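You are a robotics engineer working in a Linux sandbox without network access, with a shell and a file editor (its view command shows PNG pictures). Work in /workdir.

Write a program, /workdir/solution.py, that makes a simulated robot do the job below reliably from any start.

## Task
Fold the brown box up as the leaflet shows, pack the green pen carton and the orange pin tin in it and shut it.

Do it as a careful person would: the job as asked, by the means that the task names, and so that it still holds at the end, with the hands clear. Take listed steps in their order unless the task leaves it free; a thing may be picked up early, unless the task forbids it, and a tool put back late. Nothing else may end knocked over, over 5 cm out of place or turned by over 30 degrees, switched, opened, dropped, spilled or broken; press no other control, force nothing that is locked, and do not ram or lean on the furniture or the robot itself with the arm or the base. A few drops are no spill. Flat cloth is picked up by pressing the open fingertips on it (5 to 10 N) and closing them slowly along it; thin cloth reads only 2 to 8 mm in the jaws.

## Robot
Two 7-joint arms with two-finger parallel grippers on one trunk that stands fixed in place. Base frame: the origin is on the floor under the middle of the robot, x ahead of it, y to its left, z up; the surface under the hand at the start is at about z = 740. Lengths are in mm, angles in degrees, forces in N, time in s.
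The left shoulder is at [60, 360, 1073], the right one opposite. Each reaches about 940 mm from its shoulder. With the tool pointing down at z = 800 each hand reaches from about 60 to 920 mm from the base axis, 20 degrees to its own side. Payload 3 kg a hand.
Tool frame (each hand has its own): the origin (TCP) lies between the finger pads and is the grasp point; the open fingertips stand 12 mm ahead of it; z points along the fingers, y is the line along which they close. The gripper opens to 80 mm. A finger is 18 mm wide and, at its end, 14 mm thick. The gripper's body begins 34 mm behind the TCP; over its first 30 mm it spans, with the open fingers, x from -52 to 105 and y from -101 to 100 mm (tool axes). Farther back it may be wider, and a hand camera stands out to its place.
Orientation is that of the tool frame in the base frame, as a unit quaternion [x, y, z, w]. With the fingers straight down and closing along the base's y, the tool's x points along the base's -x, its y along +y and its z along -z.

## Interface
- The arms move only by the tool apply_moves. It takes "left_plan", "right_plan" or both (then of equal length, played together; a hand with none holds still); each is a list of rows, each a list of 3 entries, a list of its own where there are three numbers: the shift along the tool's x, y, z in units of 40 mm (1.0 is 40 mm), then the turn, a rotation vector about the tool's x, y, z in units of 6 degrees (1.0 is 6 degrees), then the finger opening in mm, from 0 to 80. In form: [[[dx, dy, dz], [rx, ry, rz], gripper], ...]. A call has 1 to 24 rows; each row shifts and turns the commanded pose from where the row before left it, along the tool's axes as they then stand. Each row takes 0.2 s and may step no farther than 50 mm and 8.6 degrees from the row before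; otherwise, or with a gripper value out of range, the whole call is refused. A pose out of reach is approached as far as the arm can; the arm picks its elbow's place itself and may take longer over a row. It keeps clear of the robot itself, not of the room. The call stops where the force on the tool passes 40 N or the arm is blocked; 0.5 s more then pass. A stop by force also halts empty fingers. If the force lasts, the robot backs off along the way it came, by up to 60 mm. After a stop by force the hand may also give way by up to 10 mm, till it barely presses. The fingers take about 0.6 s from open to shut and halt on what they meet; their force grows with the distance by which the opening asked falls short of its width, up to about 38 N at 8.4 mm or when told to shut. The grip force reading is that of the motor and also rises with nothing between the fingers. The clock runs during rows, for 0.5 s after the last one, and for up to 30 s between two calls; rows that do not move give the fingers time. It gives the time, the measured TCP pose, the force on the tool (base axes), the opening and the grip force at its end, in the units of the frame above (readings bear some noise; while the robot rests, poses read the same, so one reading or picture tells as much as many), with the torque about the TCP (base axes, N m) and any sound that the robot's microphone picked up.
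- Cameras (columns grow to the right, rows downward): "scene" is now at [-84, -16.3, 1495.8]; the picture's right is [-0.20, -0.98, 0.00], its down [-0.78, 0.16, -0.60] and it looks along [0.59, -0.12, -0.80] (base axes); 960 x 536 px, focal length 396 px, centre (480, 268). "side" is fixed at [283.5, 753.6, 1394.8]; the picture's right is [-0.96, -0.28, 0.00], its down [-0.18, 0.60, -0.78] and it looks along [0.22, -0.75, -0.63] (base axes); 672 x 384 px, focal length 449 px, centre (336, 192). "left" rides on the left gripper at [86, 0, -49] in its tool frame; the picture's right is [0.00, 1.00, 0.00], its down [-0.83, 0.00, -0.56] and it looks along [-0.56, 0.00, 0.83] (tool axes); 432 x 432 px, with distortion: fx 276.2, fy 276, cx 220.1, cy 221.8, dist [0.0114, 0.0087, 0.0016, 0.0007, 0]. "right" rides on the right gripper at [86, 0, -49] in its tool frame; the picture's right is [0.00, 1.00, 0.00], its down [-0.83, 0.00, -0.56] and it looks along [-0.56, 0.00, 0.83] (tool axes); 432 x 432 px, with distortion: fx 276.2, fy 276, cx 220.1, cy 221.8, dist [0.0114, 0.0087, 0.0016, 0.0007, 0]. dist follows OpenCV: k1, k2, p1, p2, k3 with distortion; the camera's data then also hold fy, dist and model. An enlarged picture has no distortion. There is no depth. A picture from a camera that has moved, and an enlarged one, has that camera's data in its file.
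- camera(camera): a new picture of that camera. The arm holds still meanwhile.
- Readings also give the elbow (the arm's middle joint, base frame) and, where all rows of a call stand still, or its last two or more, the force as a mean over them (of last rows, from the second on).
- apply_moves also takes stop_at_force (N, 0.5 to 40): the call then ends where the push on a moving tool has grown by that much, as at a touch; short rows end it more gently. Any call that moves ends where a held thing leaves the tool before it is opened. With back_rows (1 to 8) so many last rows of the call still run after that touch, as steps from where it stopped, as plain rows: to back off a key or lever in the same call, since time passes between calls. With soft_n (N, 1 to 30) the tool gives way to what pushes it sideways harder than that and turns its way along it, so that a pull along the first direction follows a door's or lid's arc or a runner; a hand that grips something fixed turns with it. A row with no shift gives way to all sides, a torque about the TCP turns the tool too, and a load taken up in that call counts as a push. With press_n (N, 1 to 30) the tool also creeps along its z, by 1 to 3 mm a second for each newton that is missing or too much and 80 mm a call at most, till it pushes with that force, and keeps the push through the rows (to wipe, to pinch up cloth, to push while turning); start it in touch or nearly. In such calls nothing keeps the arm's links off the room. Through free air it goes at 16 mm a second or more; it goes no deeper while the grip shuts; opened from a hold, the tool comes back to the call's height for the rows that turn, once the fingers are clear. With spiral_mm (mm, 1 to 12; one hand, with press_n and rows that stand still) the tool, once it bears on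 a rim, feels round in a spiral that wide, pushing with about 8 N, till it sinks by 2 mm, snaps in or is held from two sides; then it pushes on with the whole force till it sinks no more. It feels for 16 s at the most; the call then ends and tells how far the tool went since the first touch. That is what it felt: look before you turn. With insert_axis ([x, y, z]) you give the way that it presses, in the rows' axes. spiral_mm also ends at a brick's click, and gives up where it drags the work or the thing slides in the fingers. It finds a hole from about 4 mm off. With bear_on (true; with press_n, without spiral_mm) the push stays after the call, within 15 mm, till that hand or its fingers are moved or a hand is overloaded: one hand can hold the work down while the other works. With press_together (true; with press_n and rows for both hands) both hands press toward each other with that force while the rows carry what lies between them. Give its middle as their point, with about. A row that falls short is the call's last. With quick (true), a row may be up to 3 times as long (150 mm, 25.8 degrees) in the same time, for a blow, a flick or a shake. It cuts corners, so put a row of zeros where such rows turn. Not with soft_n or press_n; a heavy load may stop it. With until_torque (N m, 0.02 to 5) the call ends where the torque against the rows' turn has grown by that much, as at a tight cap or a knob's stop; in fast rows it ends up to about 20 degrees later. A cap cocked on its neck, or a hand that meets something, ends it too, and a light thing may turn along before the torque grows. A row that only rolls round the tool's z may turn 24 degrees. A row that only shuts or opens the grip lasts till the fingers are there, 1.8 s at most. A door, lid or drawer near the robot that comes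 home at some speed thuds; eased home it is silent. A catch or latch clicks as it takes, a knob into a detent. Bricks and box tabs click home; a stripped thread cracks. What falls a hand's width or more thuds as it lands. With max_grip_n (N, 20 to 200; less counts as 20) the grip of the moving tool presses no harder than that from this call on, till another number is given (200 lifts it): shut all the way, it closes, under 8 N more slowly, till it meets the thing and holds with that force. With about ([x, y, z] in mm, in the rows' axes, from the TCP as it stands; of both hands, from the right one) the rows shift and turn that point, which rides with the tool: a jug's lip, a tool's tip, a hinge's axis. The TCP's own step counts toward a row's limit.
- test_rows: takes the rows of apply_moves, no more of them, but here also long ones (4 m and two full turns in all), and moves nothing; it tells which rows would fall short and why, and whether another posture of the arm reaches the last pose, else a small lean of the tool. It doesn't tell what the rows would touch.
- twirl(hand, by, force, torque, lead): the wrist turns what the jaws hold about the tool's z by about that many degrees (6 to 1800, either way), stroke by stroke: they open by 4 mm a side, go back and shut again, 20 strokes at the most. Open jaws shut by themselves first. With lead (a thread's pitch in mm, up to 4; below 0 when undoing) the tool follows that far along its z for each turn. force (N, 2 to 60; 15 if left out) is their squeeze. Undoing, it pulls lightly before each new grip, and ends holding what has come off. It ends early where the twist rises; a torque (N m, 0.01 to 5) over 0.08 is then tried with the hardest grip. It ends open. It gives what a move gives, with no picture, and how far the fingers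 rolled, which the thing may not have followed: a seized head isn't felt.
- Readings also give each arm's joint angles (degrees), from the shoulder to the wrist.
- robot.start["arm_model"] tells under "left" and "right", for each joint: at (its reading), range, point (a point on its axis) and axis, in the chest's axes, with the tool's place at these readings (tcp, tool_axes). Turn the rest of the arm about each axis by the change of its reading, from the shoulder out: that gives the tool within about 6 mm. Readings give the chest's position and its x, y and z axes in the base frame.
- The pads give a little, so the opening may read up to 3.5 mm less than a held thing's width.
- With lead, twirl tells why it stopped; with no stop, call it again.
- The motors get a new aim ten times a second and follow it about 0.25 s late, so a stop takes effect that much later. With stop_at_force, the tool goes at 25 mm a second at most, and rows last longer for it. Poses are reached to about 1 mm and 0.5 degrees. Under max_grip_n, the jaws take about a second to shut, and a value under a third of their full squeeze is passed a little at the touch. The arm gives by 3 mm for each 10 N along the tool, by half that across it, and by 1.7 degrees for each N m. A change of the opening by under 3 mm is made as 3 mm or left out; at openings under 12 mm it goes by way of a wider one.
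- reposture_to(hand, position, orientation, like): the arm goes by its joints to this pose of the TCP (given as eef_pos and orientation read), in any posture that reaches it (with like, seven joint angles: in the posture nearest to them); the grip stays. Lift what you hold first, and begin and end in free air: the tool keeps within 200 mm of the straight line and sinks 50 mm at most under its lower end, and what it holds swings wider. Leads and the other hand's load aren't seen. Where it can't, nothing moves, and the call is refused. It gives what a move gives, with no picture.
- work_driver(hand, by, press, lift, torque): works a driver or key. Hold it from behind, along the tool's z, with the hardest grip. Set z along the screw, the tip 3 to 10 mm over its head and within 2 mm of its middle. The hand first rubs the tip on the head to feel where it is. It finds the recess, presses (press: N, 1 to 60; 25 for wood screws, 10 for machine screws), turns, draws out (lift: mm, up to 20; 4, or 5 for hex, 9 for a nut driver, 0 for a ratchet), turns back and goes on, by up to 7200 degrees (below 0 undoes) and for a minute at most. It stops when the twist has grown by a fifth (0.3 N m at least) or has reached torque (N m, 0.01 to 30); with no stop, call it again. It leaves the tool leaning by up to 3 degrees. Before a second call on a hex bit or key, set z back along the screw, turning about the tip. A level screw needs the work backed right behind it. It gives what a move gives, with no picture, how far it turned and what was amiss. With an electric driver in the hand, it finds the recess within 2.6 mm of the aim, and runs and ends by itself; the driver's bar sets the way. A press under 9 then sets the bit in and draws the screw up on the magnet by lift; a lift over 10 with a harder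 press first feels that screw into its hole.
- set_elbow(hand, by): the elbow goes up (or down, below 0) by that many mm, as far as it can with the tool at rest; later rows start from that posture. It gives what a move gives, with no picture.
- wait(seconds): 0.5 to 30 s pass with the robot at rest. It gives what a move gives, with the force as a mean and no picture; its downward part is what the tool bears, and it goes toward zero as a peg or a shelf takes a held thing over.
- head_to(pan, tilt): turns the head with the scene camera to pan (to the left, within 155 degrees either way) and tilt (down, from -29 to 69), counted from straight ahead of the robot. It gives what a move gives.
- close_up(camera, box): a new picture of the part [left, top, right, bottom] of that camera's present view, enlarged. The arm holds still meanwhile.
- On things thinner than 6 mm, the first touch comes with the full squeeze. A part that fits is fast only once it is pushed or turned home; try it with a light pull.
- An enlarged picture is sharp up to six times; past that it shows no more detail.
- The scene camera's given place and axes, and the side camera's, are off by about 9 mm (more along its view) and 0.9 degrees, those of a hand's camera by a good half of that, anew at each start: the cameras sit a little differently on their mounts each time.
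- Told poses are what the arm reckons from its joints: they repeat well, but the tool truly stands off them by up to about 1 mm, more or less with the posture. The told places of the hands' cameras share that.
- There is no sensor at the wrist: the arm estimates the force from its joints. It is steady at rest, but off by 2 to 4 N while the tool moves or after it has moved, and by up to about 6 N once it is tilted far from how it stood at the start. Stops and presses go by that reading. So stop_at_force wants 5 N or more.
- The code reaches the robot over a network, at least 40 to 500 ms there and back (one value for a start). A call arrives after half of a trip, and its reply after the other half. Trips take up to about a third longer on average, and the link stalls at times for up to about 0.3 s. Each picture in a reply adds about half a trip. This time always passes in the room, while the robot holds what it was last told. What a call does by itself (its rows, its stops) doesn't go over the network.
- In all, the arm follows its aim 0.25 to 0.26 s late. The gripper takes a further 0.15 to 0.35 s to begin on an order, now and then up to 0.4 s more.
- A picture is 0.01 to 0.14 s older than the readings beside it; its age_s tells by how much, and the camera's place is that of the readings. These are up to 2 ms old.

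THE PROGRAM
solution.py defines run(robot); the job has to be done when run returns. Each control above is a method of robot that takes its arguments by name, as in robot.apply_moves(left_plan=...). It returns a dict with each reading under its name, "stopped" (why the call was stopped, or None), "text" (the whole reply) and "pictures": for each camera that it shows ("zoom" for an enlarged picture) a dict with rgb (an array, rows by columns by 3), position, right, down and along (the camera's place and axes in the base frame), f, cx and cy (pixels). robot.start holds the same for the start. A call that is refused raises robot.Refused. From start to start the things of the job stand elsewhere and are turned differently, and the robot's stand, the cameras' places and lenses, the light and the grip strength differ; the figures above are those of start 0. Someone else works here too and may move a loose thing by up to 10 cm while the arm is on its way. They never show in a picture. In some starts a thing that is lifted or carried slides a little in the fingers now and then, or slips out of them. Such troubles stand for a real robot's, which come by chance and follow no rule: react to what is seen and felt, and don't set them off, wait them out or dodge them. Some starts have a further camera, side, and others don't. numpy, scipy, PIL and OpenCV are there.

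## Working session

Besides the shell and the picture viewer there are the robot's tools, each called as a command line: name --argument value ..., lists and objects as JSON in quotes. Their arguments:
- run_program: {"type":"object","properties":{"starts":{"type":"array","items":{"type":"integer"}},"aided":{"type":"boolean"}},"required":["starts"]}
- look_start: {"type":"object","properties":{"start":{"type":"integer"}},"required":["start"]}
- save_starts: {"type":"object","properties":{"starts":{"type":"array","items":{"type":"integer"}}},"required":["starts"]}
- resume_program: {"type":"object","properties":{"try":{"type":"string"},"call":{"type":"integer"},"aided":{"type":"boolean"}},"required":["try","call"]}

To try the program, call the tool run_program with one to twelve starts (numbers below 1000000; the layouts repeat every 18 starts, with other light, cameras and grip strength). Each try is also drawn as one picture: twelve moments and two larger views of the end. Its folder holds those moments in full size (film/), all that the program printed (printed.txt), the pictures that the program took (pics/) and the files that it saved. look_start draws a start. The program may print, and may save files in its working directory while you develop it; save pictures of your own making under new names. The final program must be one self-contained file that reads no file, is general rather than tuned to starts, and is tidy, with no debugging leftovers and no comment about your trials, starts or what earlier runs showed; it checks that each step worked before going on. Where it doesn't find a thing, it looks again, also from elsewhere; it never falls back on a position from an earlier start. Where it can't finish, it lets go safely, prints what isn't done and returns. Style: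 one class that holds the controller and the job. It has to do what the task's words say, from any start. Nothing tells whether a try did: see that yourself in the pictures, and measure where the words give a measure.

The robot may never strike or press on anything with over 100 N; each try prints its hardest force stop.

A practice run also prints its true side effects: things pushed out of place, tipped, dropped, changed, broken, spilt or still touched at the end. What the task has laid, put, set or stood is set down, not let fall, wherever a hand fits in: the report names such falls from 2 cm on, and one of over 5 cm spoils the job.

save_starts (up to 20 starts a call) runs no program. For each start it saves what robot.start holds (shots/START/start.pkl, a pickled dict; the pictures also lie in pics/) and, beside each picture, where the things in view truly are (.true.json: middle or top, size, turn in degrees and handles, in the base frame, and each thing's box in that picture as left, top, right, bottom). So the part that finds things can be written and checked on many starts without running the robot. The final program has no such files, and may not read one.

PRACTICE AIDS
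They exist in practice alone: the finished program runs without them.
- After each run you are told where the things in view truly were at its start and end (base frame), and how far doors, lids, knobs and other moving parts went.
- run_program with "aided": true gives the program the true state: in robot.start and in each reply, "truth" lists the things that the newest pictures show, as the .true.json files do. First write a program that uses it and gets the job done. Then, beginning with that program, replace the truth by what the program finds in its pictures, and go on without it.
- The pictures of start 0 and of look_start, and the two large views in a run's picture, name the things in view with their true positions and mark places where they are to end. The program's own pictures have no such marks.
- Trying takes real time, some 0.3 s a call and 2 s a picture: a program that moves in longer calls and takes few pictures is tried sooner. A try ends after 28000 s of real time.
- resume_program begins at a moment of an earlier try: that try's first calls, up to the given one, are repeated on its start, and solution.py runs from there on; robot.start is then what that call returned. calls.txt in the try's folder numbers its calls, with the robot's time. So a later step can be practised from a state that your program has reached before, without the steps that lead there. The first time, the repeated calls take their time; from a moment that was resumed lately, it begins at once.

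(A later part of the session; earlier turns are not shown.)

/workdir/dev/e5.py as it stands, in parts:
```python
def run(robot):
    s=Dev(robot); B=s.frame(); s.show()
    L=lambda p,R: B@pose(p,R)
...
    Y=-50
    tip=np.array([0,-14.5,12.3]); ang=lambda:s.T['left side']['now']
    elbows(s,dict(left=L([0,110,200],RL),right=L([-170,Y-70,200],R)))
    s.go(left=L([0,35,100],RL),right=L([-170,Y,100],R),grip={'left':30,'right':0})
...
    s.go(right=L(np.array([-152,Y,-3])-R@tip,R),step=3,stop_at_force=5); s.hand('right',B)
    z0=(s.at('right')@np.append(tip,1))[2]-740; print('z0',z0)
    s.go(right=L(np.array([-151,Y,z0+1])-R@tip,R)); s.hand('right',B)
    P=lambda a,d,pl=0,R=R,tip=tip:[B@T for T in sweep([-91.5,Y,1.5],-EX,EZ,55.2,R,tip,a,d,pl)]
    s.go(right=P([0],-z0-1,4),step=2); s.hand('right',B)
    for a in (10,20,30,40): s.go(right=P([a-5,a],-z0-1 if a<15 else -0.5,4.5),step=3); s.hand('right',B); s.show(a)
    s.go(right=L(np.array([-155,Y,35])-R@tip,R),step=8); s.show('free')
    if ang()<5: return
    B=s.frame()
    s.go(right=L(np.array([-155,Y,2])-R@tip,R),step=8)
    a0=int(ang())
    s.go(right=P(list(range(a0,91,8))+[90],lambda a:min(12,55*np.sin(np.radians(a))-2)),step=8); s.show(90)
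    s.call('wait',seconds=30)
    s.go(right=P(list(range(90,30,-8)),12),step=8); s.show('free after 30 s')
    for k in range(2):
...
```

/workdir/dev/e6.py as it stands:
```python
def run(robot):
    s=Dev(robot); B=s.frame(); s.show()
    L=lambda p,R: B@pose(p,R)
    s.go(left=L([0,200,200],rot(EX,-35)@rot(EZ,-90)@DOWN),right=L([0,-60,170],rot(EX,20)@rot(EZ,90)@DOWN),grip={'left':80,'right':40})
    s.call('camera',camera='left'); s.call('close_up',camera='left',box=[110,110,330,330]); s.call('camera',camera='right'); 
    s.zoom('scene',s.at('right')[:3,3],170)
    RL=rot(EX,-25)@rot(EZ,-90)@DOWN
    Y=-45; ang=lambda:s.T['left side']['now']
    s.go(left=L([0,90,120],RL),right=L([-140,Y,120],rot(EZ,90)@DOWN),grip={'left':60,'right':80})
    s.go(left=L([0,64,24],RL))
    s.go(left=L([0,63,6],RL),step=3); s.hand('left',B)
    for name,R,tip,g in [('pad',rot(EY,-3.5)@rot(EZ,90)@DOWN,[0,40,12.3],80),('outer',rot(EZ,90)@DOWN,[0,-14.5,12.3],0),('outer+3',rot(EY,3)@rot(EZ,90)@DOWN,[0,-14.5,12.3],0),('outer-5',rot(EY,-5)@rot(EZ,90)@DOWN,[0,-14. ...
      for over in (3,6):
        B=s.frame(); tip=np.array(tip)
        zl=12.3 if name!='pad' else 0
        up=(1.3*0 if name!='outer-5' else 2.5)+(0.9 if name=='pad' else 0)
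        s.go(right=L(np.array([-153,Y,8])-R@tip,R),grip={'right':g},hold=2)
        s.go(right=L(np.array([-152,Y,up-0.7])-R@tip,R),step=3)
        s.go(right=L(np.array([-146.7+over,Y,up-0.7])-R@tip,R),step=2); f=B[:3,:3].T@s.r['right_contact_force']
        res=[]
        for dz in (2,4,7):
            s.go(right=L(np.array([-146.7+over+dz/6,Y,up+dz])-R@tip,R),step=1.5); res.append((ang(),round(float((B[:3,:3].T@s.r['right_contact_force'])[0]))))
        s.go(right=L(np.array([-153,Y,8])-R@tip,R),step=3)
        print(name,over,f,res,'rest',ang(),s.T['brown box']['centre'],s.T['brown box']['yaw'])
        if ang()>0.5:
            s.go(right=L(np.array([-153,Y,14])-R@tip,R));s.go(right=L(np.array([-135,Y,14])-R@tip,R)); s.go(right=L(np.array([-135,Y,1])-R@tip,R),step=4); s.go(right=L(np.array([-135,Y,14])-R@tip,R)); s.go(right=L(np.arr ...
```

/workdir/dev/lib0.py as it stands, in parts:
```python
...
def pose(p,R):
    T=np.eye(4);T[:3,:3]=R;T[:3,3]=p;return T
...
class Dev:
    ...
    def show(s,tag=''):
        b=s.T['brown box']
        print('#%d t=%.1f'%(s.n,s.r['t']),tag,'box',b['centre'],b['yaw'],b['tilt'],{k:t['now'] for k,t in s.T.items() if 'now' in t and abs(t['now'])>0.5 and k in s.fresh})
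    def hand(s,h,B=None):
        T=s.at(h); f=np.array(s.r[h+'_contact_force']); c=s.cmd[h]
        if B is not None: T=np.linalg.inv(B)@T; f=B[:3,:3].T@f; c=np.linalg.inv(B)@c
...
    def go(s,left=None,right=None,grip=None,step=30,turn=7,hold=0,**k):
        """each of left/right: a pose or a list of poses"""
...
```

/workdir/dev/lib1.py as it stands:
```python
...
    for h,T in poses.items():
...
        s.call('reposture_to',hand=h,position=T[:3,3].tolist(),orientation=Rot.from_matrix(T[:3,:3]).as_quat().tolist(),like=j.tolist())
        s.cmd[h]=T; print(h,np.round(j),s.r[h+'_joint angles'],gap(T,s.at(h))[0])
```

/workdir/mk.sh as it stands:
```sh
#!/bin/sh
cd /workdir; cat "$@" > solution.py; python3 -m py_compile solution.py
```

```bash
cd /workdir; python3 - <<'E'
t=open('/workdir/dev/e5.py').read()
a=t.index("    s.go(right=P([0],-z0-1,4)"); b=t.index("    s.go(right=L(np.array([-155,Y,35])")
t=t[:a]+"""    s.go(right=P([0],-z0-0.8,14),step=3,stop_at_force=8); s.hand('right',B); s.hand('left',B); s.show()
    pl=(np.linalg.inv(B)@s.cmd['right']@np.append(tip,1))[0]+146.7+3; print('pl',pl)
    s.go(right=P([0],-z0-0.8,pl),step=3); s.hand('right',B); s.hand('left',B); s.show()
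    s.go(right=[pose(B[:3,0]*pl,np.eye(3))@T for T in P([4,8,12,16,20,25,30,35,40],-z0-0.8)],step=6); s.hand('right',B); s.hand('left',B); s.show(40)
"""+t[b:]
t=t.replace("'left':30","'left':60")
open('/workdir/dev/e5.py','w').write(t)
E
./mk.sh dev/lib0.py dev/kin.py dev/lib1.py dev/e5.py
```

```text
(no output)
```

run_program --starts '[0]' --aided true

```text
start 0: the program ran to its end; ended at 22 s after 11 calls; force stops 0; side effects: sbox is still touched; picture: runs/017_start0/film.png
truly, at the start (base frame, mm): brown box middle [574.0, 65.0, 741.0], turned -14.0 degrees; green pen carton middle [402.0, -190.0, 749.0], turned 144.0 degrees; brown box inside top [575.0, 67.0, 743.0], turned -14.0 degrees; orange pin tin middle [562.0, -185.0, 749.0], turned 175.0 degrees; brown box left back ear middle [485.0, 198.0, 741.0], turned to 0.0 degrees (shut 90.0, open 0.0); brown box back wall middle [601.0, 171.0, 741.0], turned to -0.0 degrees (shut 90.0, open 0.0); brown box left side middle [459.0, 94.0, 741.0], turned to 0.0 degrees (shut 90.0, open 0.0); brown box left lid wing middle [522.0, 302.0, 741.0], turned to 0.0 degrees (shut 90.0, open 0.0); brown box lid middle [626.0, 272.0, 741.0], turned to 0.0 degrees (shut 90.0, open 0.0); brown box right back ear middle [716.0, 140.0, 741.0], turned to 0.0 degrees (shut 90.0, open 0.0); brown box inner wall middle [533.0, -100.0, 741.0], turned to -0.0 degrees (shut 90.0, open 0.0); brown box left front ear middle [433.0, -10.0, 741.0], turned to -0.0 degrees (shut 90.0, open 0.0); brown box front wall middle [548.0, -41.0, 741.0], turned to -0.0 degrees (shut 90.0, open 0.0); brown box right side middle [690.0, 36.0, 741.0], turned to 0.0 degrees (shut 90.0, open 0.0); brown box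 wall top middle [540.0, -71.0, 741.0], turned to -0.0 degrees (shut 90.0, open 0.0); brown box right lid wing middle [732.0, 249.0, 741.0], turned to 0.0 degrees (shut 90.0, open 0.0)
truly, at the end (base frame, mm): brown box middle [588.0, 66.0, 741.0], turned -11.0 degrees; green pen carton middle [402.0, -190.0, 749.0], turned 144.0 degrees; brown box inside top [589.0, 68.0, 743.0], turned -11.0 degrees; orange pin tin middle [562.0, -185.0, 749.0], turned 175.0 degrees; brown box back wall middle [610.0, 173.0, 741.0], turned to 0.0 degrees (shut 90.0, open 0.0); brown box left side middle [471.0, 90.0, 742.0], turned to 0.7 degrees (shut 90.0, open 0.0); brown box left front ear middle [450.0, -16.0, 742.0], turned to 0.0 degrees (shut 90.0, open 0.0); brown box right side middle [705.0, 42.0, 742.0], turned to 0.0 degrees (shut 90.0, open 0.0); brown box left back ear middle [493.0, 195.0, 742.0], turned to 0.0 degrees (shut 90.0, open 0.0); brown box front wall middle [567.0, -41.0, 742.0], turned to 0.0 degrees (shut 90.0, open 0.0); brown box right back ear middle [726.0, 148.0, 742.0], turned to 0.0 degrees (shut 90.0, open 0.0); brown box wall top middle [560.0, -71.0, 742.0], turned to -0.0 degrees (shut 90.0, open 0.0); brown box right front ear middle [683.0, -63.0, 742.0], turned to 0.0 degrees (shut 90.0, open 0.0); brown box lid middle [631.0, 275.0, 741.0], turned to -0.0 degrees (shut 90.0, open 0.0); brown box inner wall middle [554.0, -101.0, 742.0], turned to -0.0 degrees (shut 90.0, open 0.0); brown box left lid wing middle [525.0, 300.0, 742.0], turned to 0.0 degrees (shut 90.0, open 0.0)
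truly, parts that move: brown box left back ear turns from 90 (shut) to 0 (open) degrees: 0 at the start, 0 to 0 on the way, 0 at the end; brown box back wall turns from 90 (shut) to 0 (open) degrees: -0 at the start, -0 to 0.1 on the way, 0 at the end; brown box left side turns from 90 (shut) to 0 (open) degrees: 0 at the start, 0 to 0.7 on the way, 0.7 at the end; brown box left lid wing turns from 90 (shut) to 0 (open) degrees: 0 at the start, 0 to 0 on the way, 0 at the end; brown box lid turns from 90 (shut) to 0 (open) degrees: 0 at the start, 0 to 0 on the way, -0 at the end; brown box right back ear turns from 90 (shut) to 0 (open) degrees: 0 at the start, 0 to 0 on the way, 0 at the end; brown box inner wall turns from 90 (shut) to 0 (open) degrees: -0 at the start, -0 to -0 on the way, -0 at the end; brown box left front ear turns from 90 (shut) to 0 (open) degrees: -0 at the start, -0 to -0 on the way, 0 at the end
#0 t=0.0  box [574.0, 65.0, 741.0] -14.0 0 {}
left [-51.  37.  71. 121. -27.  48. -70.] [-50.5, 36.4, 70.0, 121.1, -26.2, 47.5, -70.8] 0.3474280964733091
right [-43.  34.  91. 138. -44.  52.   3.] [-42.9, 34.2, 90.7, 137.9, -44.0, 52.6, 2.5] 0.5022100019456611
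     left at [ 0.6 30.9 16.2] cmd [-0. 30.  8.] ang 0.3 F [-6.5  2.7 21.9] open 60.0 0.5 
     right at [-167.2  -50.2   13. ] cmd [-167.2  -50.2   13. ] ang 0.0 F [-1.2  0.3  1.1] open 0.0 29.5 stopped in row 5 (right hand): the force on the tool changed
z0 0.49774101654247715
     right at [-164.9  -49.7   14.1] cmd [-165.3  -50.    14. ] ang 0.4 F [-1.   0.3  0.1] open 0.0 29.3 
     right at [-146.8  -50.1   13.2] cmd [-147.   -50.    13.8] ang 0.4 F [-1.3 -0.5  0.5] open 0.0 29.8 
     left at [ 0.7 30.9 16.6] cmd [-0. 30.  8.] ang 0.3 F [ 0.1 -1.   1.4] open 60.0 0.0 
#8 t=16.3  box [585.0, 66.0, 741.0] -12.0 0 {}
pl 17.02264870367094
     right at [-143.6  -50.    13.3] cmd [-143.9  -50.    13.8] ang 0.4 F [-1.7 -0.4  0.7] open 0.0 29.3 
     left at [ 0.7 30.9 16.6] cmd [-0. 30.  8.] ang 0.4 F [ 0.3 -0.4  2. ] open 60.0 0.0 
#9 t=17.4  box [588.0, 66.0, 741.0] -11.0 0 {}
     right at [-131.7  -50.    48.9] cmd [-132.   -50.    49.7] ang 0.4 F [-0.6 -0.9 -0.4] open 0.0 29.5 
     left at [ 0.6 30.9 16.6] cmd [-0. 30.  8.] ang 0.4 F [-0.2 -0.5  2.1] open 60.0 0.2 
#10 t=19.9 40 box [588.0, 66.0, 741.0] -11.0 0 {'left side': 0.7}
#11 t=21.6 free box [588.0, 66.0, 741.0] -11.0 0 {'left side': 0.7}
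```

```bash
cd /workdir; ls; ls dev runs; cat dev/lib0.py dev/kin.py dev/lib1.py dev/e5.py
```

```text
__pycache__
dev
m0.png
m1.png
m2.png
mk.sh
mont.py
pics
runs
shots
solution.py
start0
t_geo.py
t_guard.py
t_list.py
t_post.py
t_rect.py
dev:
e1.py
e2.py
e3.py
e4.py
e5.py
e6.py
e7.py
kin.py
lib0.py
lib1.py

runs:
002_start6
003_start16
004_start16
005_start1
006_start1
007_start1
008_start1
009_start16
010_start16
011_start16
012_start16
013_start0
014_start3
015_start0
016_start0
017_start0
import numpy as np, time, pickle
from scipy.spatial.transform import Rotation as Rot
np.set_printoptions(precision=1, suppress=True, linewidth=200)
def rot(axis, deg):
    return Rot.from_rotvec(np.radians(deg)*np.asarray(axis,float)/np.linalg.norm(axis)).as_matrix()
EX,EY,EZ=np.eye(3)
DOWN=np.diag([-1.,1,-1])
def pose(p,R):
    T=np.eye(4);T[:3,:3]=R;T[:3,3]=p;return T
def between(A,B,s):
    w=Rot.from_matrix(A[:3,:3].T@B[:3,:3]).as_rotvec()
    return pose(A[:3,3]*(1-s)+B[:3,3]*s, A[:3,:3]@Rot.from_rotvec(w*s).as_matrix())
def gap(A,B):
    return np.linalg.norm(A[:3,3]-B[:3,3]), np.degrees(Rot.from_matrix(A[:3,:3].T@B[:3,:3]).magnitude())
HANDS=('left','right')
class Dev:
    def __init__(s,robot):
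        s.robot=robot; s.r=robot.start; s.T={}; s.n=0
        s.cmd={h:s.at(h) for h in HANDS}; s.grip={h:float(np.clip(round(s.r[h+'_opening']),0,80)) for h in HANDS}
        s.note(s.r)
    def at(s,h): return pose(s.r[h+'_eef_pos'],Rot.from_quat(s.r[h+'_orientation']).as_matrix())
    def note(s,r):
        s.fresh=set()
        for t in r.get('truth',[]) or []:
            s.T[t['name'].replace('brown box ','')]=t; s.fresh.add(t['name'].replace('brown box ',''))
    def call(s,name,**k):
        r=getattr(s.robot,name)(**k); s.n+=1
        if 'left_eef_pos' in r: s.r=r
        s.note(r)
        if name in('apply_moves','reposture_to','set_elbow'):
            x=[l for l in r['text'].split('\n') if not l.startswith(('t:','left_','right_','chest','head ','left joints','right joints','stopped in row','stops so far'))]
            if x: print('  !#%d'%s.n,' | '.join(x)[:300])
        return r
    def frame(s):
        b=s.T['brown box']; a=b['yaw']
        return pose([b['centre'][0],b['centre'][1],740],rot(EZ,a))
    def show(s,tag=''):
        b=s.T['brown box']
        print('#%d t=%.1f'%(s.n,s.r['t']),tag,'box',b['centre'],b['yaw'],b['tilt'],{k:t['now'] for k,t in s.T.items() if 'now' in t and abs(t['now'])>0.5 and k in s.fresh})
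    def hand(s,h,B=None):
        T=s.at(h); f=np.array(s.r[h+'_contact_force']); c=s.cmd[h]
        if B is not None: T=np.linalg.inv(B)@T; f=B[:3,:3].T@f; c=np.linalg.inv(B)@c
        print('    ',h,'at',T[:3,3],'cmd',c[:3,3],'ang %.1f'%gap(T,c)[1],'F',f,'open',s.r[h+'_opening'],s.r[h+'_gripper_force'],(s.r['stopped'] or '')[:60])
    def go(s,left=None,right=None,grip=None,step=30,turn=7,hold=0,**k):
        """each of left/right: a pose or a list of poses"""
        P={h:(p if isinstance(p,list) else [p]) for h,p in(('left',left),('right',right)) if p is not None}
        if grip:
            s.grip.update(grip)
            for h in grip: P.setdefault(h,[s.cmd[h]])
        m=max(len(p) for p in P.values())
        cur={h:s.cmd[h] for h in P}; seq={h:[] for h in P}
        for i in range(m):
            tg={h:P[h][min(i,len(P[h])-1)] for h in P}
            n=max(max(int(np.ceil(max(d/step,a/turn)-1e-6)),1) for d,a in(gap(cur[h],tg[h]) for h in P))
            for h in P:
                seq[h]+=[between(cur[h],tg[h],(j+1)/n) for j in range(n)]; cur[h]=tg[h]
        for h in P: seq[h]+=[cur[h]]*hold
        N=len(seq[next(iter(P))])
        for i in range(0,N,24):
            plans={}
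            for h in P:
                rows=[];c=s.cmd[h]
                for T in seq[h][i:i+24]:
                    D=np.linalg.inv(c)@T
                    rows.append([(D[:3,3]/40).tolist(),(Rot.from_matrix(D[:3,:3]).as_rotvec(degrees=True)/6).tolist(),float(s.grip[h])]); c=T
                plans[h+'_plan']=rows; s.cmd[h]=c
            r=s.call('apply_moves',**plans,**k)
            if r['stopped']:
                for h in P: s.cmd[h]=s.at(h)
                return r
        return r
    def zoom(s,cam,p,half=120):
        c=s.call('camera',camera=cam)['pictures'][cam] if cam in HANDS else s.robot.start['pictures'][cam]
        d=np.asarray(p)-c['position'];z=d@c['along'];u=d@c['right']/z*c['f']+c['cx'];v=d@c['down']/z*c['f']+c['cy'];w=half/z*c['f']
        H,W=c['rgb'].shape[:2]
        return s.call('close_up',camera=cam,box=[int(max(0,u-w)),int(max(0,v-w*H/W)),int(min(W,u+w)),int(min(H,v+w*H/W))])
def sweep(pivot,out,up,length,R,tip,angles,depth,preload=0):
    """poses (box frame) in which tool point `tip` (an edge of the finger) folds a panel"""
    pivot,out,up=map(lambda v:np.asarray(v,float),(pivot,out,up)); res=[]
    for i,a in enumerate(angles):
        Ri=R(a) if callable(R) else R; d=depth(a) if callable(depth) else depth; pl=preload(a) if callable(preload) else preload
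        t=np.radians(a); u=out*np.cos(t)+up*np.sin(t); n=-out*np.sin(t)+up*np.cos(t)
        corner=pivot+u*(length-pl)-1.5*n; z=Ri[:,2]
        p=corner+z*d if z@n<0 else corner-u*d
        res.append(pose(p-Ri@np.asarray(tip,float),Ri))
    return res
DH=[(0,0,333),(0,-90,0),(0,90,316),(82.5,90,0),(-82.5,-90,384),(0,90,0),(88,90,0)]
LIM=np.array([[-164,164],[-99,99],[-164,164],[6,174],[-164,164],[-33,179],[-209,119.]])
SG=np.array([1,1,1,-1,1,-1,1.]); OF=np.array([0,0,0,0,0,180,45.])
MIR=np.diag([1,-1,1,1.])
TOOL=pose([0,0,207],rot(EZ,135))
def links(h,j):
    T=pose([60,-360,740],np.eye(3)); out=[]
    for (a,al,d),q in zip(DH,np.radians(SG*j+OF)):
        ca,sa=np.cos(np.radians(al)),np.sin(np.radians(al)); c,s=np.cos(q),np.sin(q)
        T=T@np.array([[c,-s,0,a],[s*ca,c*ca,-sa,-sa*d],[s*sa,c*sa,ca,ca*d],[0,0,0,1]]); out.append(T)
    out.append(T@TOOL)
    if h=='left': out=[MIR@T for T in out]
    return out
def fk(h,j):
    T=links(h,j)[-1]
    return T@MIR if h=='left' else T
# capsules: link, a, b, radius
CAPS={'l4':(3,[0,0,0],[-82,110,0],62),'fore':(4,[0,0,-260],[0,10,-190],58),'br':(4,[0,45,-170],[0,80,-30],38),'disc':(4,[0,45,0],[0,80,0],50),
 'l6':(5,[0,0,-5],[0,0,15],46),'l6b':(5,[0,0,10],[80,10,0],44),'m7':(5,[88,-20,0],[88,45,0],44),'l7':(7,[0,0,-150],[0,0,-120],44),'pil':(7,[0,0,-128],[0,-60,-128],28),
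 'h1':(7,[0,-80,-56],[0,80,-56],24),'h2':(7,[0,-72,-85],[0,72,-85],32),'blk':(7,[-38,0,-56],[-38,0,-85],18),'cam':(7,[93,0,-59],[93,0,-59.1],21),'stalk':(7,[90,0,-65],[30,0,-105],8),'fin':(7,[0,0,0],[0,0,-30],17)}
def caps(h,j):
    Ls=links(h,j); A=[];Bs=[];R=[]
    for l,a,b,r in CAPS.values():
        A.append(Ls[l][:3,:3]@a+Ls[l][:3,3]);Bs.append(Ls[l][:3,:3]@b+Ls[l][:3,3]);R.append(r)
    return np.array(A),np.array(Bs),np.array(R)
def segdist(A,B,C,D):
    A,B=A[:,None],B[:,None];u=B-A;v=D-C;w=A-C
    a=(u*u).sum(-1);b=(u*v).sum(-1);c=(v*v).sum(-1);d=(u*w).sum(-1);e=(v*w).sum(-1)
    s=np.clip((b*e-c*d)/np.maximum(a*c-b*b,1e-9),0,1);t=np.clip((b*s+e)/c,0,1);s=np.clip((b*t-d)/a,0,1)
    return np.linalg.norm(w+u*s[...,None]-v*t[...,None],axis=-1)
def clear(jl,jr):
    A,B,R=caps('left',jl);C,D,S=caps('right',jr)
    M=segdist(A,B,C,D)-R[:,None]-S; i,k=np.unravel_index(M.argmin(),M.shape); N=list(CAPS)
    return M.min(),N[i],N[k]
def jac(h,j):
    Ls=links(h,j);p=Ls[-1][:3,3];sg=SG*(-1 if h=='left' else 1)
    Z=np.array([L[:3,2]*s for L,s in zip(Ls[:7],sg)]);O=np.array([L[:3,3] for L in Ls[:7]])
    return np.vstack([np.cross(Z,p-O).T/300,Z.T])
def ik(h,T,j,it=30):
    j=np.array(j,float)
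    for _ in range(it):
        F=fk(h,j);e=np.r_[(T[:3,3]-F[:3,3])/300,Rot.from_matrix(T[:3,:3]@F[:3,:3].T).as_rotvec()]
        if np.abs(e).max()<3e-4: return j,True
        J=jac(h,j);d=J.T@np.linalg.solve(J@J.T+1e-4*np.eye(6),e);d*=min(1,.3/np.abs(d).max())
        j=np.clip(j+np.degrees(d),LIM[:,0],LIM[:,1])
    return j,False
def ik3(h,T,j3,j0=None):
    p=T[:3,3]; az=np.degrees(np.arctan2((p[1]+360) if h=='right' else (360-p[1]),p[0]-60))
    x=T[:3,0]; yaw=np.degrees(np.arctan2(-x[1],-x[0]))*(1 if h=='right' else -1); yaw=(yaw+70)%360-70
    j=np.array([az,30,0,130,0,25,az-yaw]) if j0 is None else np.array(j0,float)
    j,ok=ik(h,T,j)
    for _ in range(60):
        e=j3-j[2]
        if abs(e)<.5: break
        n=np.linalg.svd(jac(h,j))[2][-1]; n*=np.sign(n[2]*e)
        j,ok=ik(h,T,np.clip(j+n*min(6,abs(e)/max(abs(n[2]),.2)),LIM[:,0],LIM[:,1]))
    return j,ok
def swivel(h,j):
    Ls=links('right',j); S,E,W=Ls[1][:3,3],Ls[3][:3,3],Ls[4][:3,3]
    d=(W-S)/np.linalg.norm(W-S); out=np.cross(d,EZ); out/=np.linalg.norm(out); up=np.cross(out,d)
    return np.degrees(np.arctan2((E-S)@out,(E-S)@up))
def iks(h,T,sw,j0=None):
    p=T[:3,3]; az=np.degrees(np.arctan2((p[1]+360) if h=='right' else (360-p[1]),p[0]-60))
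    x=T[:3,0]; yaw=np.degrees(np.arctan2(-x[1],-x[0]))*(1 if h=='right' else -1); yaw=(yaw+70)%360-70
    j=np.array([az-30,45,40,120,-40,35,az-yaw+25]) if j0 is None else np.array(j0,float)
    for _ in range(60):
        F=fk(h,j);s0=swivel(h,j);e=np.r_[(T[:3,3]-F[:3,3])/300,Rot.from_matrix(T[:3,:3]@F[:3,:3].T).as_rotvec(),np.radians(sw-s0)*.3]
        if np.abs(e).max()<3e-4: return j,True
        g=np.array([swivel(h,j+d*.01)-s0 for d in np.eye(7)[:4]]+[0,0,0])*100*.3
        J=np.vstack([jac(h,j),g]);d=J.T@np.linalg.solve(J@J.T+1e-4*np.eye(7),e);d*=min(1,.25/np.abs(d).max())
        j=np.clip(j+np.degrees(d),LIM[:,0],LIM[:,1])
    return j,False
def elbows(s,poses,sw=35):
    for h,T in poses.items():
        j,ok=iks(h,T,sw)
        s.call('reposture_to',hand=h,position=T[:3,3].tolist(),orientation=Rot.from_matrix(T[:3,:3]).as_quat().tolist(),like=j.tolist())
        s.cmd[h]=T; print(h,np.round(j),s.r[h+'_joint angles'],gap(T,s.at(h))[0])
def run(robot):
    s=Dev(robot); B=s.frame(); s.show()
    L=lambda p,R: B@pose(p,R)
    RL=rot(EX,-15)@rot(EZ,-90)@DOWN; R=rot(EY,1)@rot(EZ,90)@DOWN
    Y=-50
    tip=np.array([0,-14.5,12.3]); ang=lambda:s.T['left side']['now']
    elbows(s,dict(left=L([0,110,200],RL),right=L([-170,Y-70,200],R)))
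    s.go(left=L([0,35,100],RL),right=L([-170,Y,100],R),grip={'left':60,'right':0})
    s.go(left=L([0,31,24],RL),right=L(np.array([-153,Y,10])-R@tip,R))
    s.go(left=L([0,30,8],RL),step=3); s.hand('left',B)
    s.go(right=L(np.array([-152,Y,-3])-R@tip,R),step=3,stop_at_force=5); s.hand('right',B)
    z0=(s.at('right')@np.append(tip,1))[2]-740; print('z0',z0)
    s.go(right=L(np.array([-151,Y,z0+1])-R@tip,R)); s.hand('right',B)
    P=lambda a,d,pl=0,R=R,tip=tip:[B@T for T in sweep([-91.5,Y,1.5],-EX,EZ,55.2,R,tip,a,d,pl)]
    s.go(right=P([0],-z0-0.8,14),step=3,stop_at_force=8); s.hand('right',B); s.hand('left',B); s.show()
    pl=(np.linalg.inv(B)@s.cmd['right']@np.append(tip,1))[0]+146.7+3; print('pl',pl)
    s.go(right=P([0],-z0-0.8,pl),step=3); s.hand('right',B); s.hand('left',B); s.show()
    s.go(right=[pose(B[:3,0]*pl,np.eye(3))@T for T in P([4,8,12,16,20,25,30,35,40],-z0-0.8)],step=6); s.hand('right',B); s.hand('left',B); s.show(40)
    s.go(right=L(np.array([-155,Y,35])-R@tip,R),step=8); s.show('free')
    if ang()<5: return
    B=s.frame()
    s.go(right=L(np.array([-155,Y,2])-R@tip,R),step=8)
    a0=int(ang())
    s.go(right=P(list(range(a0,91,8))+[90],lambda a:min(12,55*np.sin(np.radians(a))-2)),step=8); s.show(90)
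    s.call('wait',seconds=30)
    s.go(right=P(list(range(90,30,-8)),12),step=8); s.show('free after 30 s')
    for k in range(2):
        s.go(right=P(list(range(34,91,8))+[90],12),step=8); a=ang()
        s.go(right=P(list(range(90,30,-8)),12),step=8); print('again',a,ang())
    for top in (120,150,165,175,182):
        a0=int(ang())-8
        s.go(right=P(list(range(a0,top,8))+[top],15),step=8); a=ang(); f=B[:3,:3].T@s.r['right_contact_force']
        s.go(right=P(list(range(top,top//2-15,-8)),15),step=8); print(top,a,f,end=''); s.show()
    s.call('wait',seconds=30); s.show()
```

```bash
cd /workdir; cat mont.py; ls shots/0 shots/0/pics; cat shots/0/pics/*scene*.true.json | head -c 5000
```

```text
import sys,glob
from PIL import Image
# mont.py [run] [glob] [cols] [width]
run=sys.argv[1] if len(sys.argv)>1 and sys.argv[1]!='-' else sorted(glob.glob('runs/*'))[-1].split('/')[-1]
pat=sys.argv[2] if len(sys.argv)>2 else 'pics/*.png'
cols=int(sys.argv[3]) if len(sys.argv)>3 else 3
w=int(sys.argv[4]) if len(sys.argv)>4 else 600
fs=[]
for p in pat.split(','): fs+=[f for f in sorted(glob.glob(f'runs/{run}*/{p}')) if '/000_' not in f]
ims=[Image.open(f).convert('RGB') for f in fs]
h=max(int(w*i.height/i.width) for i in ims); h=min(h,int(w*0.7)) if any(i.width>i.height for i in ims) else h
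W=Image.new('RGB',(cols*w,h*((len(ims)+cols-1)//cols)))
for k,i in enumerate(ims):
    i.thumbnail((w,h)) if i.width>w or i.height>h else None
    W.paste(i,((k%cols)*w,(k//cols)*h))
W.save('m0.png'); print([f.split('/')[-1] for f in fs],W.size)
shots/0:
pics
start.pkl

shots/0/pics:
000_left.json
000_left.png
000_left.true.json
000_right.json
000_right.png
000_right.true.json
000_scene.json
000_scene.png
000_scene.true.json
000_side.json
000_side.png
000_side.true.json
{"time_s": 0.0, "things": [{"name": "brown box", "centre": [574.0, 65.0, 741.0], "size": [183.0, 163.0, 3.0], "yaw": -14.0, "tilt": 0, "foot_top_z": [740.0, 743.0], "box": [360, 224, 437, 283]}, {"name": "green pen carton", "centre": [402.0, -190.0, 749.0], "size": [140.0, 42.0, 18.0], "yaw": 144.0, "tilt": 0, "foot_top_z": [740.0, 758.0], "box": [496, 261, 535, 317]}, {"name": "brown box inside", "top": [575.0, 67.0, 743.0], "size": [156.0, 126.0], "yaw": -14.0}, {"name": "orange pin tin", "centre": [562.0, -185.0, 749.0], "size": [54.0, 54.0, 18.0], "yaw": 175.0, "tilt": 0, "foot_top_z": [740.0, 758.0], "box": [488, 228, 509, 248]}, {"name": "brown box left back ear", "centre": [485.0, 198.0, 741.0], "handles": [[501.0, 218.0, 741.0]], "moves": "turns", "axis": [0.97, -0.24, 0.0], "pivot": [477.0, 170.0, 741.0], "now": 0.0, "shut_open": [90.0, 0.0], "box": [332, 280, 361, 299]}, {"name": "brown box back wall", "centre": [601.0, 171.0, 741.0], "moves": "turns", "axis": [0.97, -0.24, 0.0], "pivot": [594.0, 144.0, 741.0], "now": -0.0, "shut_open": [90.0, 0.0], "box": [338, 223, 376, 280]}, {"name": "brown box left side", "centre": [459.0, 94.0, 741.0], "moves": "turns", "axis": [0.24, 0.97, 0.0], "pivot": [486.0, 87.0, 741.0], "now": 0.0, "shut_open": [90.0, 0.0], "box": [356, 280, 427, 302]}, {"name": "brown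 box left lid wing", "centre": [522.0, 302.0, 741.0], "handles": [[508.0, 319.0, 741.0]], "moves": "turns", "axis": [0.24, 0.97, 0.0], "pivot": [542.0, 293.0, 741.0], "now": 0.0, "shut_open": [90.0, 0.0], "box": [279, 275, 336, 293]}, {"name": "brown box lid", "centre": [626.0, 272.0, 741.0], "moves": "turns", "axis": [0.97, -0.24, 0.0], "pivot": [608.0, 198.0, 741.0], "now": 0.0, "shut_open": [90.0, 0.0], "box": [276, 223, 355, 278]}, {"name": "brown box right back ear", "centre": [716.0, 140.0, 741.0], "handles": [[717.0, 163.0, 741.0]], "moves": "turns", "axis": [0.97, -0.24, 0.0], "pivot": [710.0, 112.0, 741.0], "now": 0.0, "shut_open": [90.0, 0.0], "box": [356, 209, 381, 224]}, {"name": "brown box inner wall", "centre": [533.0, -100.0, 741.0], "handles": [[528.0, -119.0, 741.0]], "moves": "turns", "axis": [-0.97, 0.24, 0.0], "pivot": [540.0, -74.0, 741.0], "now": -0.0, "shut_open": [90.0, 0.0], "box": [454, 227, 481, 282]}, {"name": "brown box left front ear", "centre": [433.0, -10.0, 741.0], "handles": [[438.0, -35.0, 741.0]], "moves": "turns", "axis": [-0.97, 0.24, 0.0], "pivot": [439.0, 18.0, 741.0], "now": -0.0, "shut_open": [90.0, 0.0], "box": [424, 283, 452, 302]}, {"name": "brown box front wall", "centre": [548.0, -41.0, 741.0], "moves": "turns", "axis": [-0.97, 0.24, 0.0], "pivot": [555.0, -14.0, 741.0], "now": -0.0, "shut_open": [90.0, 0.0], "box": [428, 225, 458, 284]}, {"name": "brown box right side", "centre": [690.0, 36.0, 741.0], "moves": "turns", "axis": [-0.24, -0.97, 0.0], "pivot": [663.0, 43.0, 741.0], "now": 0.0, "shut_open": [90.0, 0.0], "box": [377, 209, 438, 226]}, {"name": "brown box wall top", "centre": [540.0, -71.0, 741.0], "moves": "turns", "axis": [-0.97, 0.24, 0.0], "pivot": [541.0, -67.0, 741.0], "now": -0.0, "shut_open": [90.0, 0.0], "box":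 [451, 227, 460, 282]}, {"name": "brown box right lid wing", "centre": [732.0, 249.0, 741.0], "handles": [[752.0, 257.0, 741.0]], "moves": "turns", "axis": [-0.24, -0.97, 0.0], "pivot": [711.0, 251.0, 741.0], "now": 0.0, "shut_open": [90.0, 0.0], "box": [302, 211, 353, 224]}]}
```

View /workdir/start0/pics/000_scene.png

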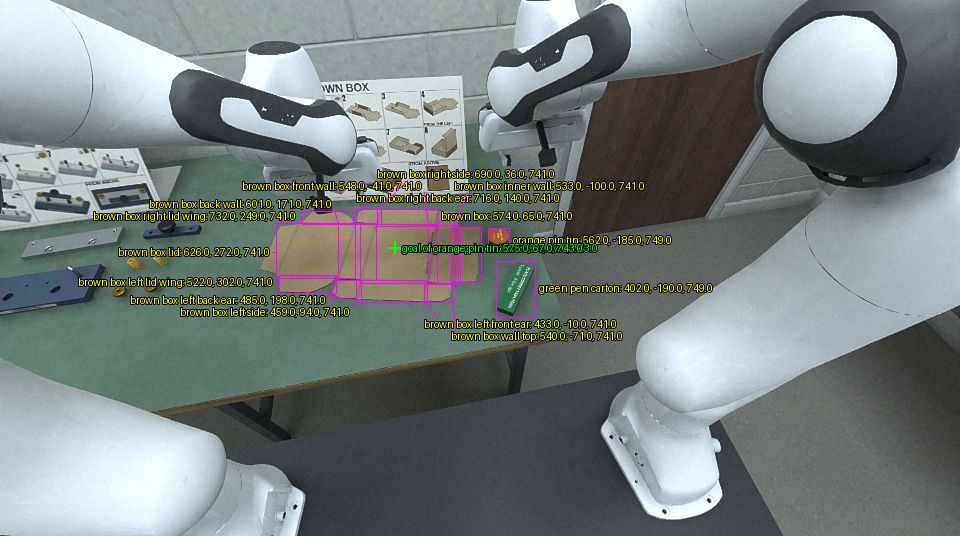

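```bash
cd /workdir; cat runs/017_start0/printed.txt; cat runs/017_start0/calls.txt | cut -c1-220; ls runs/017_start0; cat dev/e6.py dev/e7.py
```

```text
#0 t=0.0  box [574.0, 65.0, 741.0] -14.0 0 {}
left [-51.  37.  71. 121. -27.  48. -70.] [-50.5, 36.4, 70.0, 121.1, -26.2, 47.5, -70.8] 0.3474280964733091
right [-43.  34.  91. 138. -44.  52.   3.] [-42.9, 34.2, 90.7, 137.9, -44.0, 52.6, 2.5] 0.5022100019456611
     left at [ 0.6 30.9 16.2] cmd [-0. 30.  8.] ang 0.3 F [-6.5  2.7 21.9] open 60.0 0.5 
     right at [-167.2  -50.2   13. ] cmd [-167.2  -50.2   13. ] ang 0.0 F [-1.2  0.3  1.1] open 0.0 29.5 stopped in row 5 (right hand): the force on the tool changed
z0 0.49774101654247715
     right at [-164.9  -49.7   14.1] cmd [-165.3  -50.    14. ] ang 0.4 F [-1.   0.3  0.1] open 0.0 29.3 
     right at [-146.8  -50.1   13.2] cmd [-147.   -50.    13.8] ang 0.4 F [-1.3 -0.5  0.5] open 0.0 29.8 
     left at [ 0.7 30.9 16.6] cmd [-0. 30.  8.] ang 0.3 F [ 0.1 -1.   1.4] open 60.0 0.0 
#8 t=16.3  box [585.0, 66.0, 741.0] -12.0 0 {}
pl 17.02264870367094
     right at [-143.6  -50.    13.3] cmd [-143.9  -50.    13.8] ang 0.4 F [-1.7 -0.4  0.7] open 0.0 29.3 
     left at [ 0.7 30.9 16.6] cmd [-0. 30.  8.] ang 0.4 F [ 0.3 -0.4  2. ] open 60.0 0.0 
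#9 t=17.4  box [588.0, 66.0, 741.0] -11.0 0 {}
     right at [-131.7  -50.    48.9] cmd [-132.   -50.    49.7] ang 0.4 F [-0.6 -0.9 -0.4] open 0.0 29.5 
     left at [ 0.6 30.9 16.6] cmd [-0. 30.  8.] ang 0.4 F [-0.2 -0.5  2.1] open 60.0 0.2 
#10 t=19.9 40 box [588.0, 66.0, 741.0] -11.0 0 {'left side': 0.7}
#11 t=21.6 free box [588.0, 66.0, 741.0] -11.0 0 {'left side': 0.7}
1 3.1 s reposture_to
2 6.6 s reposture_to
3 8.3 s apply_moves
4 9.6 s apply_moves
5 11.5 s apply_moves
6 13.3 s apply_moves
7 14.2 s apply_moves
8 16.3 s apply_moves
9 17.4 s apply_moves
10 19.9 s apply_moves
11 21.6 s apply_moves
calls.txt
film
film.png
pics
printed.txt
solution.py
def run(robot):
    s=Dev(robot); B=s.frame(); s.show()
    L=lambda p,R: B@pose(p,R)
    s.go(left=L([0,200,200],rot(EX,-35)@rot(EZ,-90)@DOWN),right=L([0,-60,170],rot(EX,20)@rot(EZ,90)@DOWN),grip={'left':80,'right':40})
    s.call('camera',camera='left'); s.call('close_up',camera='left',box=[110,110,330,330]); s.call('camera',camera='right'); 
    s.zoom('scene',s.at('right')[:3,3],170)
    RL=rot(EX,-25)@rot(EZ,-90)@DOWN
    Y=-45; ang=lambda:s.T['left side']['now']
    s.go(left=L([0,90,120],RL),right=L([-140,Y,120],rot(EZ,90)@DOWN),grip={'left':60,'right':80})
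    s.go(left=L([0,64,24],RL))
    s.go(left=L([0,63,6],RL),step=3); s.hand('left',B)
    for name,R,tip,g in [('pad',rot(EY,-3.5)@rot(EZ,90)@DOWN,[0,40,12.3],80),('outer',rot(EZ,90)@DOWN,[0,-14.5,12.3],0),('outer+3',rot(EY,3)@rot(EZ,90)@DOWN,[0,-14.5,12.3],0),('outer-5',rot(EY,-5)@rot(EZ,90)@DOWN,[0,-14.5,12.3],0)]:
      for over in (3,6):
        B=s.frame(); tip=np.array(tip)
        zl=12.3 if name!='pad' else 0
        up=(1.3*0 if name!='outer-5' else 2.5)+(0.9 if name=='pad' else 0)
        s.go(right=L(np.array([-153,Y,8])-R@tip,R),grip={'right':g},hold=2)
        s.go(right=L(np.array([-152,Y,up-0.7])-R@tip,R),step=3)
        s.go(right=L(np.array([-146.7+over,Y,up-0.7])-R@tip,R),step=2); f=B[:3,:3].T@s.r['right_contact_force']
        res=[]
        for dz in (2,4,7):
            s.go(right=L(np.array([-146.7+over+dz/6,Y,up+dz])-R@tip,R),step=1.5); res.append((ang(),round(float((B[:3,:3].T@s.r['right_contact_force'])[0]))))
        s.go(right=L(np.array([-153,Y,8])-R@tip,R),step=3)
        print(name,over,f,res,'rest',ang(),s.T['brown box']['centre'],s.T['brown box']['yaw'])
        if ang()>0.5:
            s.go(right=L(np.array([-153,Y,14])-R@tip,R));s.go(right=L(np.array([-135,Y,14])-R@tip,R)); s.go(right=L(np.array([-135,Y,1])-R@tip,R),step=4); s.go(right=L(np.array([-135,Y,14])-R@tip,R)); s.go(right=L(np.array([-153,Y,14])-R@tip,R))
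def run(robot):
    s=Dev(robot); rng=np.random.default_rng(1); log=[]
    def rec(tag): log.append((tag,{k:v for k,v in s.r.items() if k not in('pictures','truth','arm_model')},dict(s.cmd)))
    rec('start')
    for k in range(26):
        c=np.array([rng.uniform(380,520),rng.uniform(30,200),rng.uniform(880,900)])
        dx=rng.choice([-140,-70,0,70,140]); tl,tr=rng.uniform(-5,25,2); yl=-90+rng.choice([0,0,0,30,60,90]); yr=90-rng.choice([0,0,0,30,60,90])
        RL=rot(EX,-tl)@rot(EY,rng.uniform(-12,12))@rot(EZ,yl)@DOWN; RR=rot(EX,tr)@rot(EY,rng.uniform(-12,12))@rot(EZ,yr)@DOWN
        pl=c+[-dx/2,30,0]; pr=c+[dx/2,0,0]
        s.go(left=pose(pl+[0,30,0],RL),right=pose(pr+[0,-230,0],RR),grip={'left':0,'right':0},step=45,turn=8.5); rec('apart')
        if k<3:
            d=np.linalg.inv(s.cmd['right'])@pose(pr+[0,120,0],RR)
            t=robot.test_rows(right_plan=[[(d[:3,3]/400).tolist(),[0,0,0],0]]*10); print(t['text'],[x for x in t])
        s.go(right=pose(pr+[0,150,0],RR),step=16); rec('limit')
        if k<3: print(s.r['text'][-400:])
        s.go(right=pose(pr+[0,-230,0],RR),step=45)
    pickle.dump(log,open('guard.pkl','wb'))
```

```bash
cd /workdir; ls runs/002_start6/pics runs/003_start16/pics runs/015_start0/pics pics | head -80
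```

```text
pics:

runs/002_start6/pics:
000_left.json
000_left.png
000_right.json
000_right.png
000_scene.json
000_scene.png
000_side.json
000_side.png
001_zoom.json
001_zoom.png
002_zoom.json
002_zoom.png
003_zoom.json
003_zoom.png
004_zoom.json
004_zoom.png
005_zoom.json
005_zoom.png
006_zoom.json
006_zoom.png
007_zoom.json
007_zoom.png
008_zoom.json
008_zoom.png
009_zoom.json
009_zoom.png
010_zoom.json
010_zoom.png

runs/003_start16/pics:
000_left.json
000_left.png
000_right.json
000_right.png
000_scene.json
000_scene.png
000_side.json
000_side.png
002_zoom.json
002_zoom.png
003_zoom.json
003_zoom.png
004_zoom.json
004_zoom.png
005_zoom.json
005_zoom.png
024_zoom.json
024_zoom.png
025_zoom.json
025_zoom.png

runs/015_start0/pics:
000_left.json
000_left.png
000_right.json
000_right.png
000_scene.json
000_scene.png
000_side.json
000_side.png
```

```bash
cd /workdir; python mont.py 002 'pics/*zoom.png' 3 480; cp m0.png m1.png; python mont.py 003 'pics/*zoom.png' 3 480
```

```text
['001_zoom.png', '002_zoom.png', '003_zoom.png', '004_zoom.png', '005_zoom.png', '006_zoom.png', '007_zoom.png', '008_zoom.png', '009_zoom.png', '010_zoom.png'] (1440, 1096)
['002_zoom.png', '003_zoom.png', '004_zoom.png', '005_zoom.png', '024_zoom.png', '025_zoom.png'] (1440, 672)
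```

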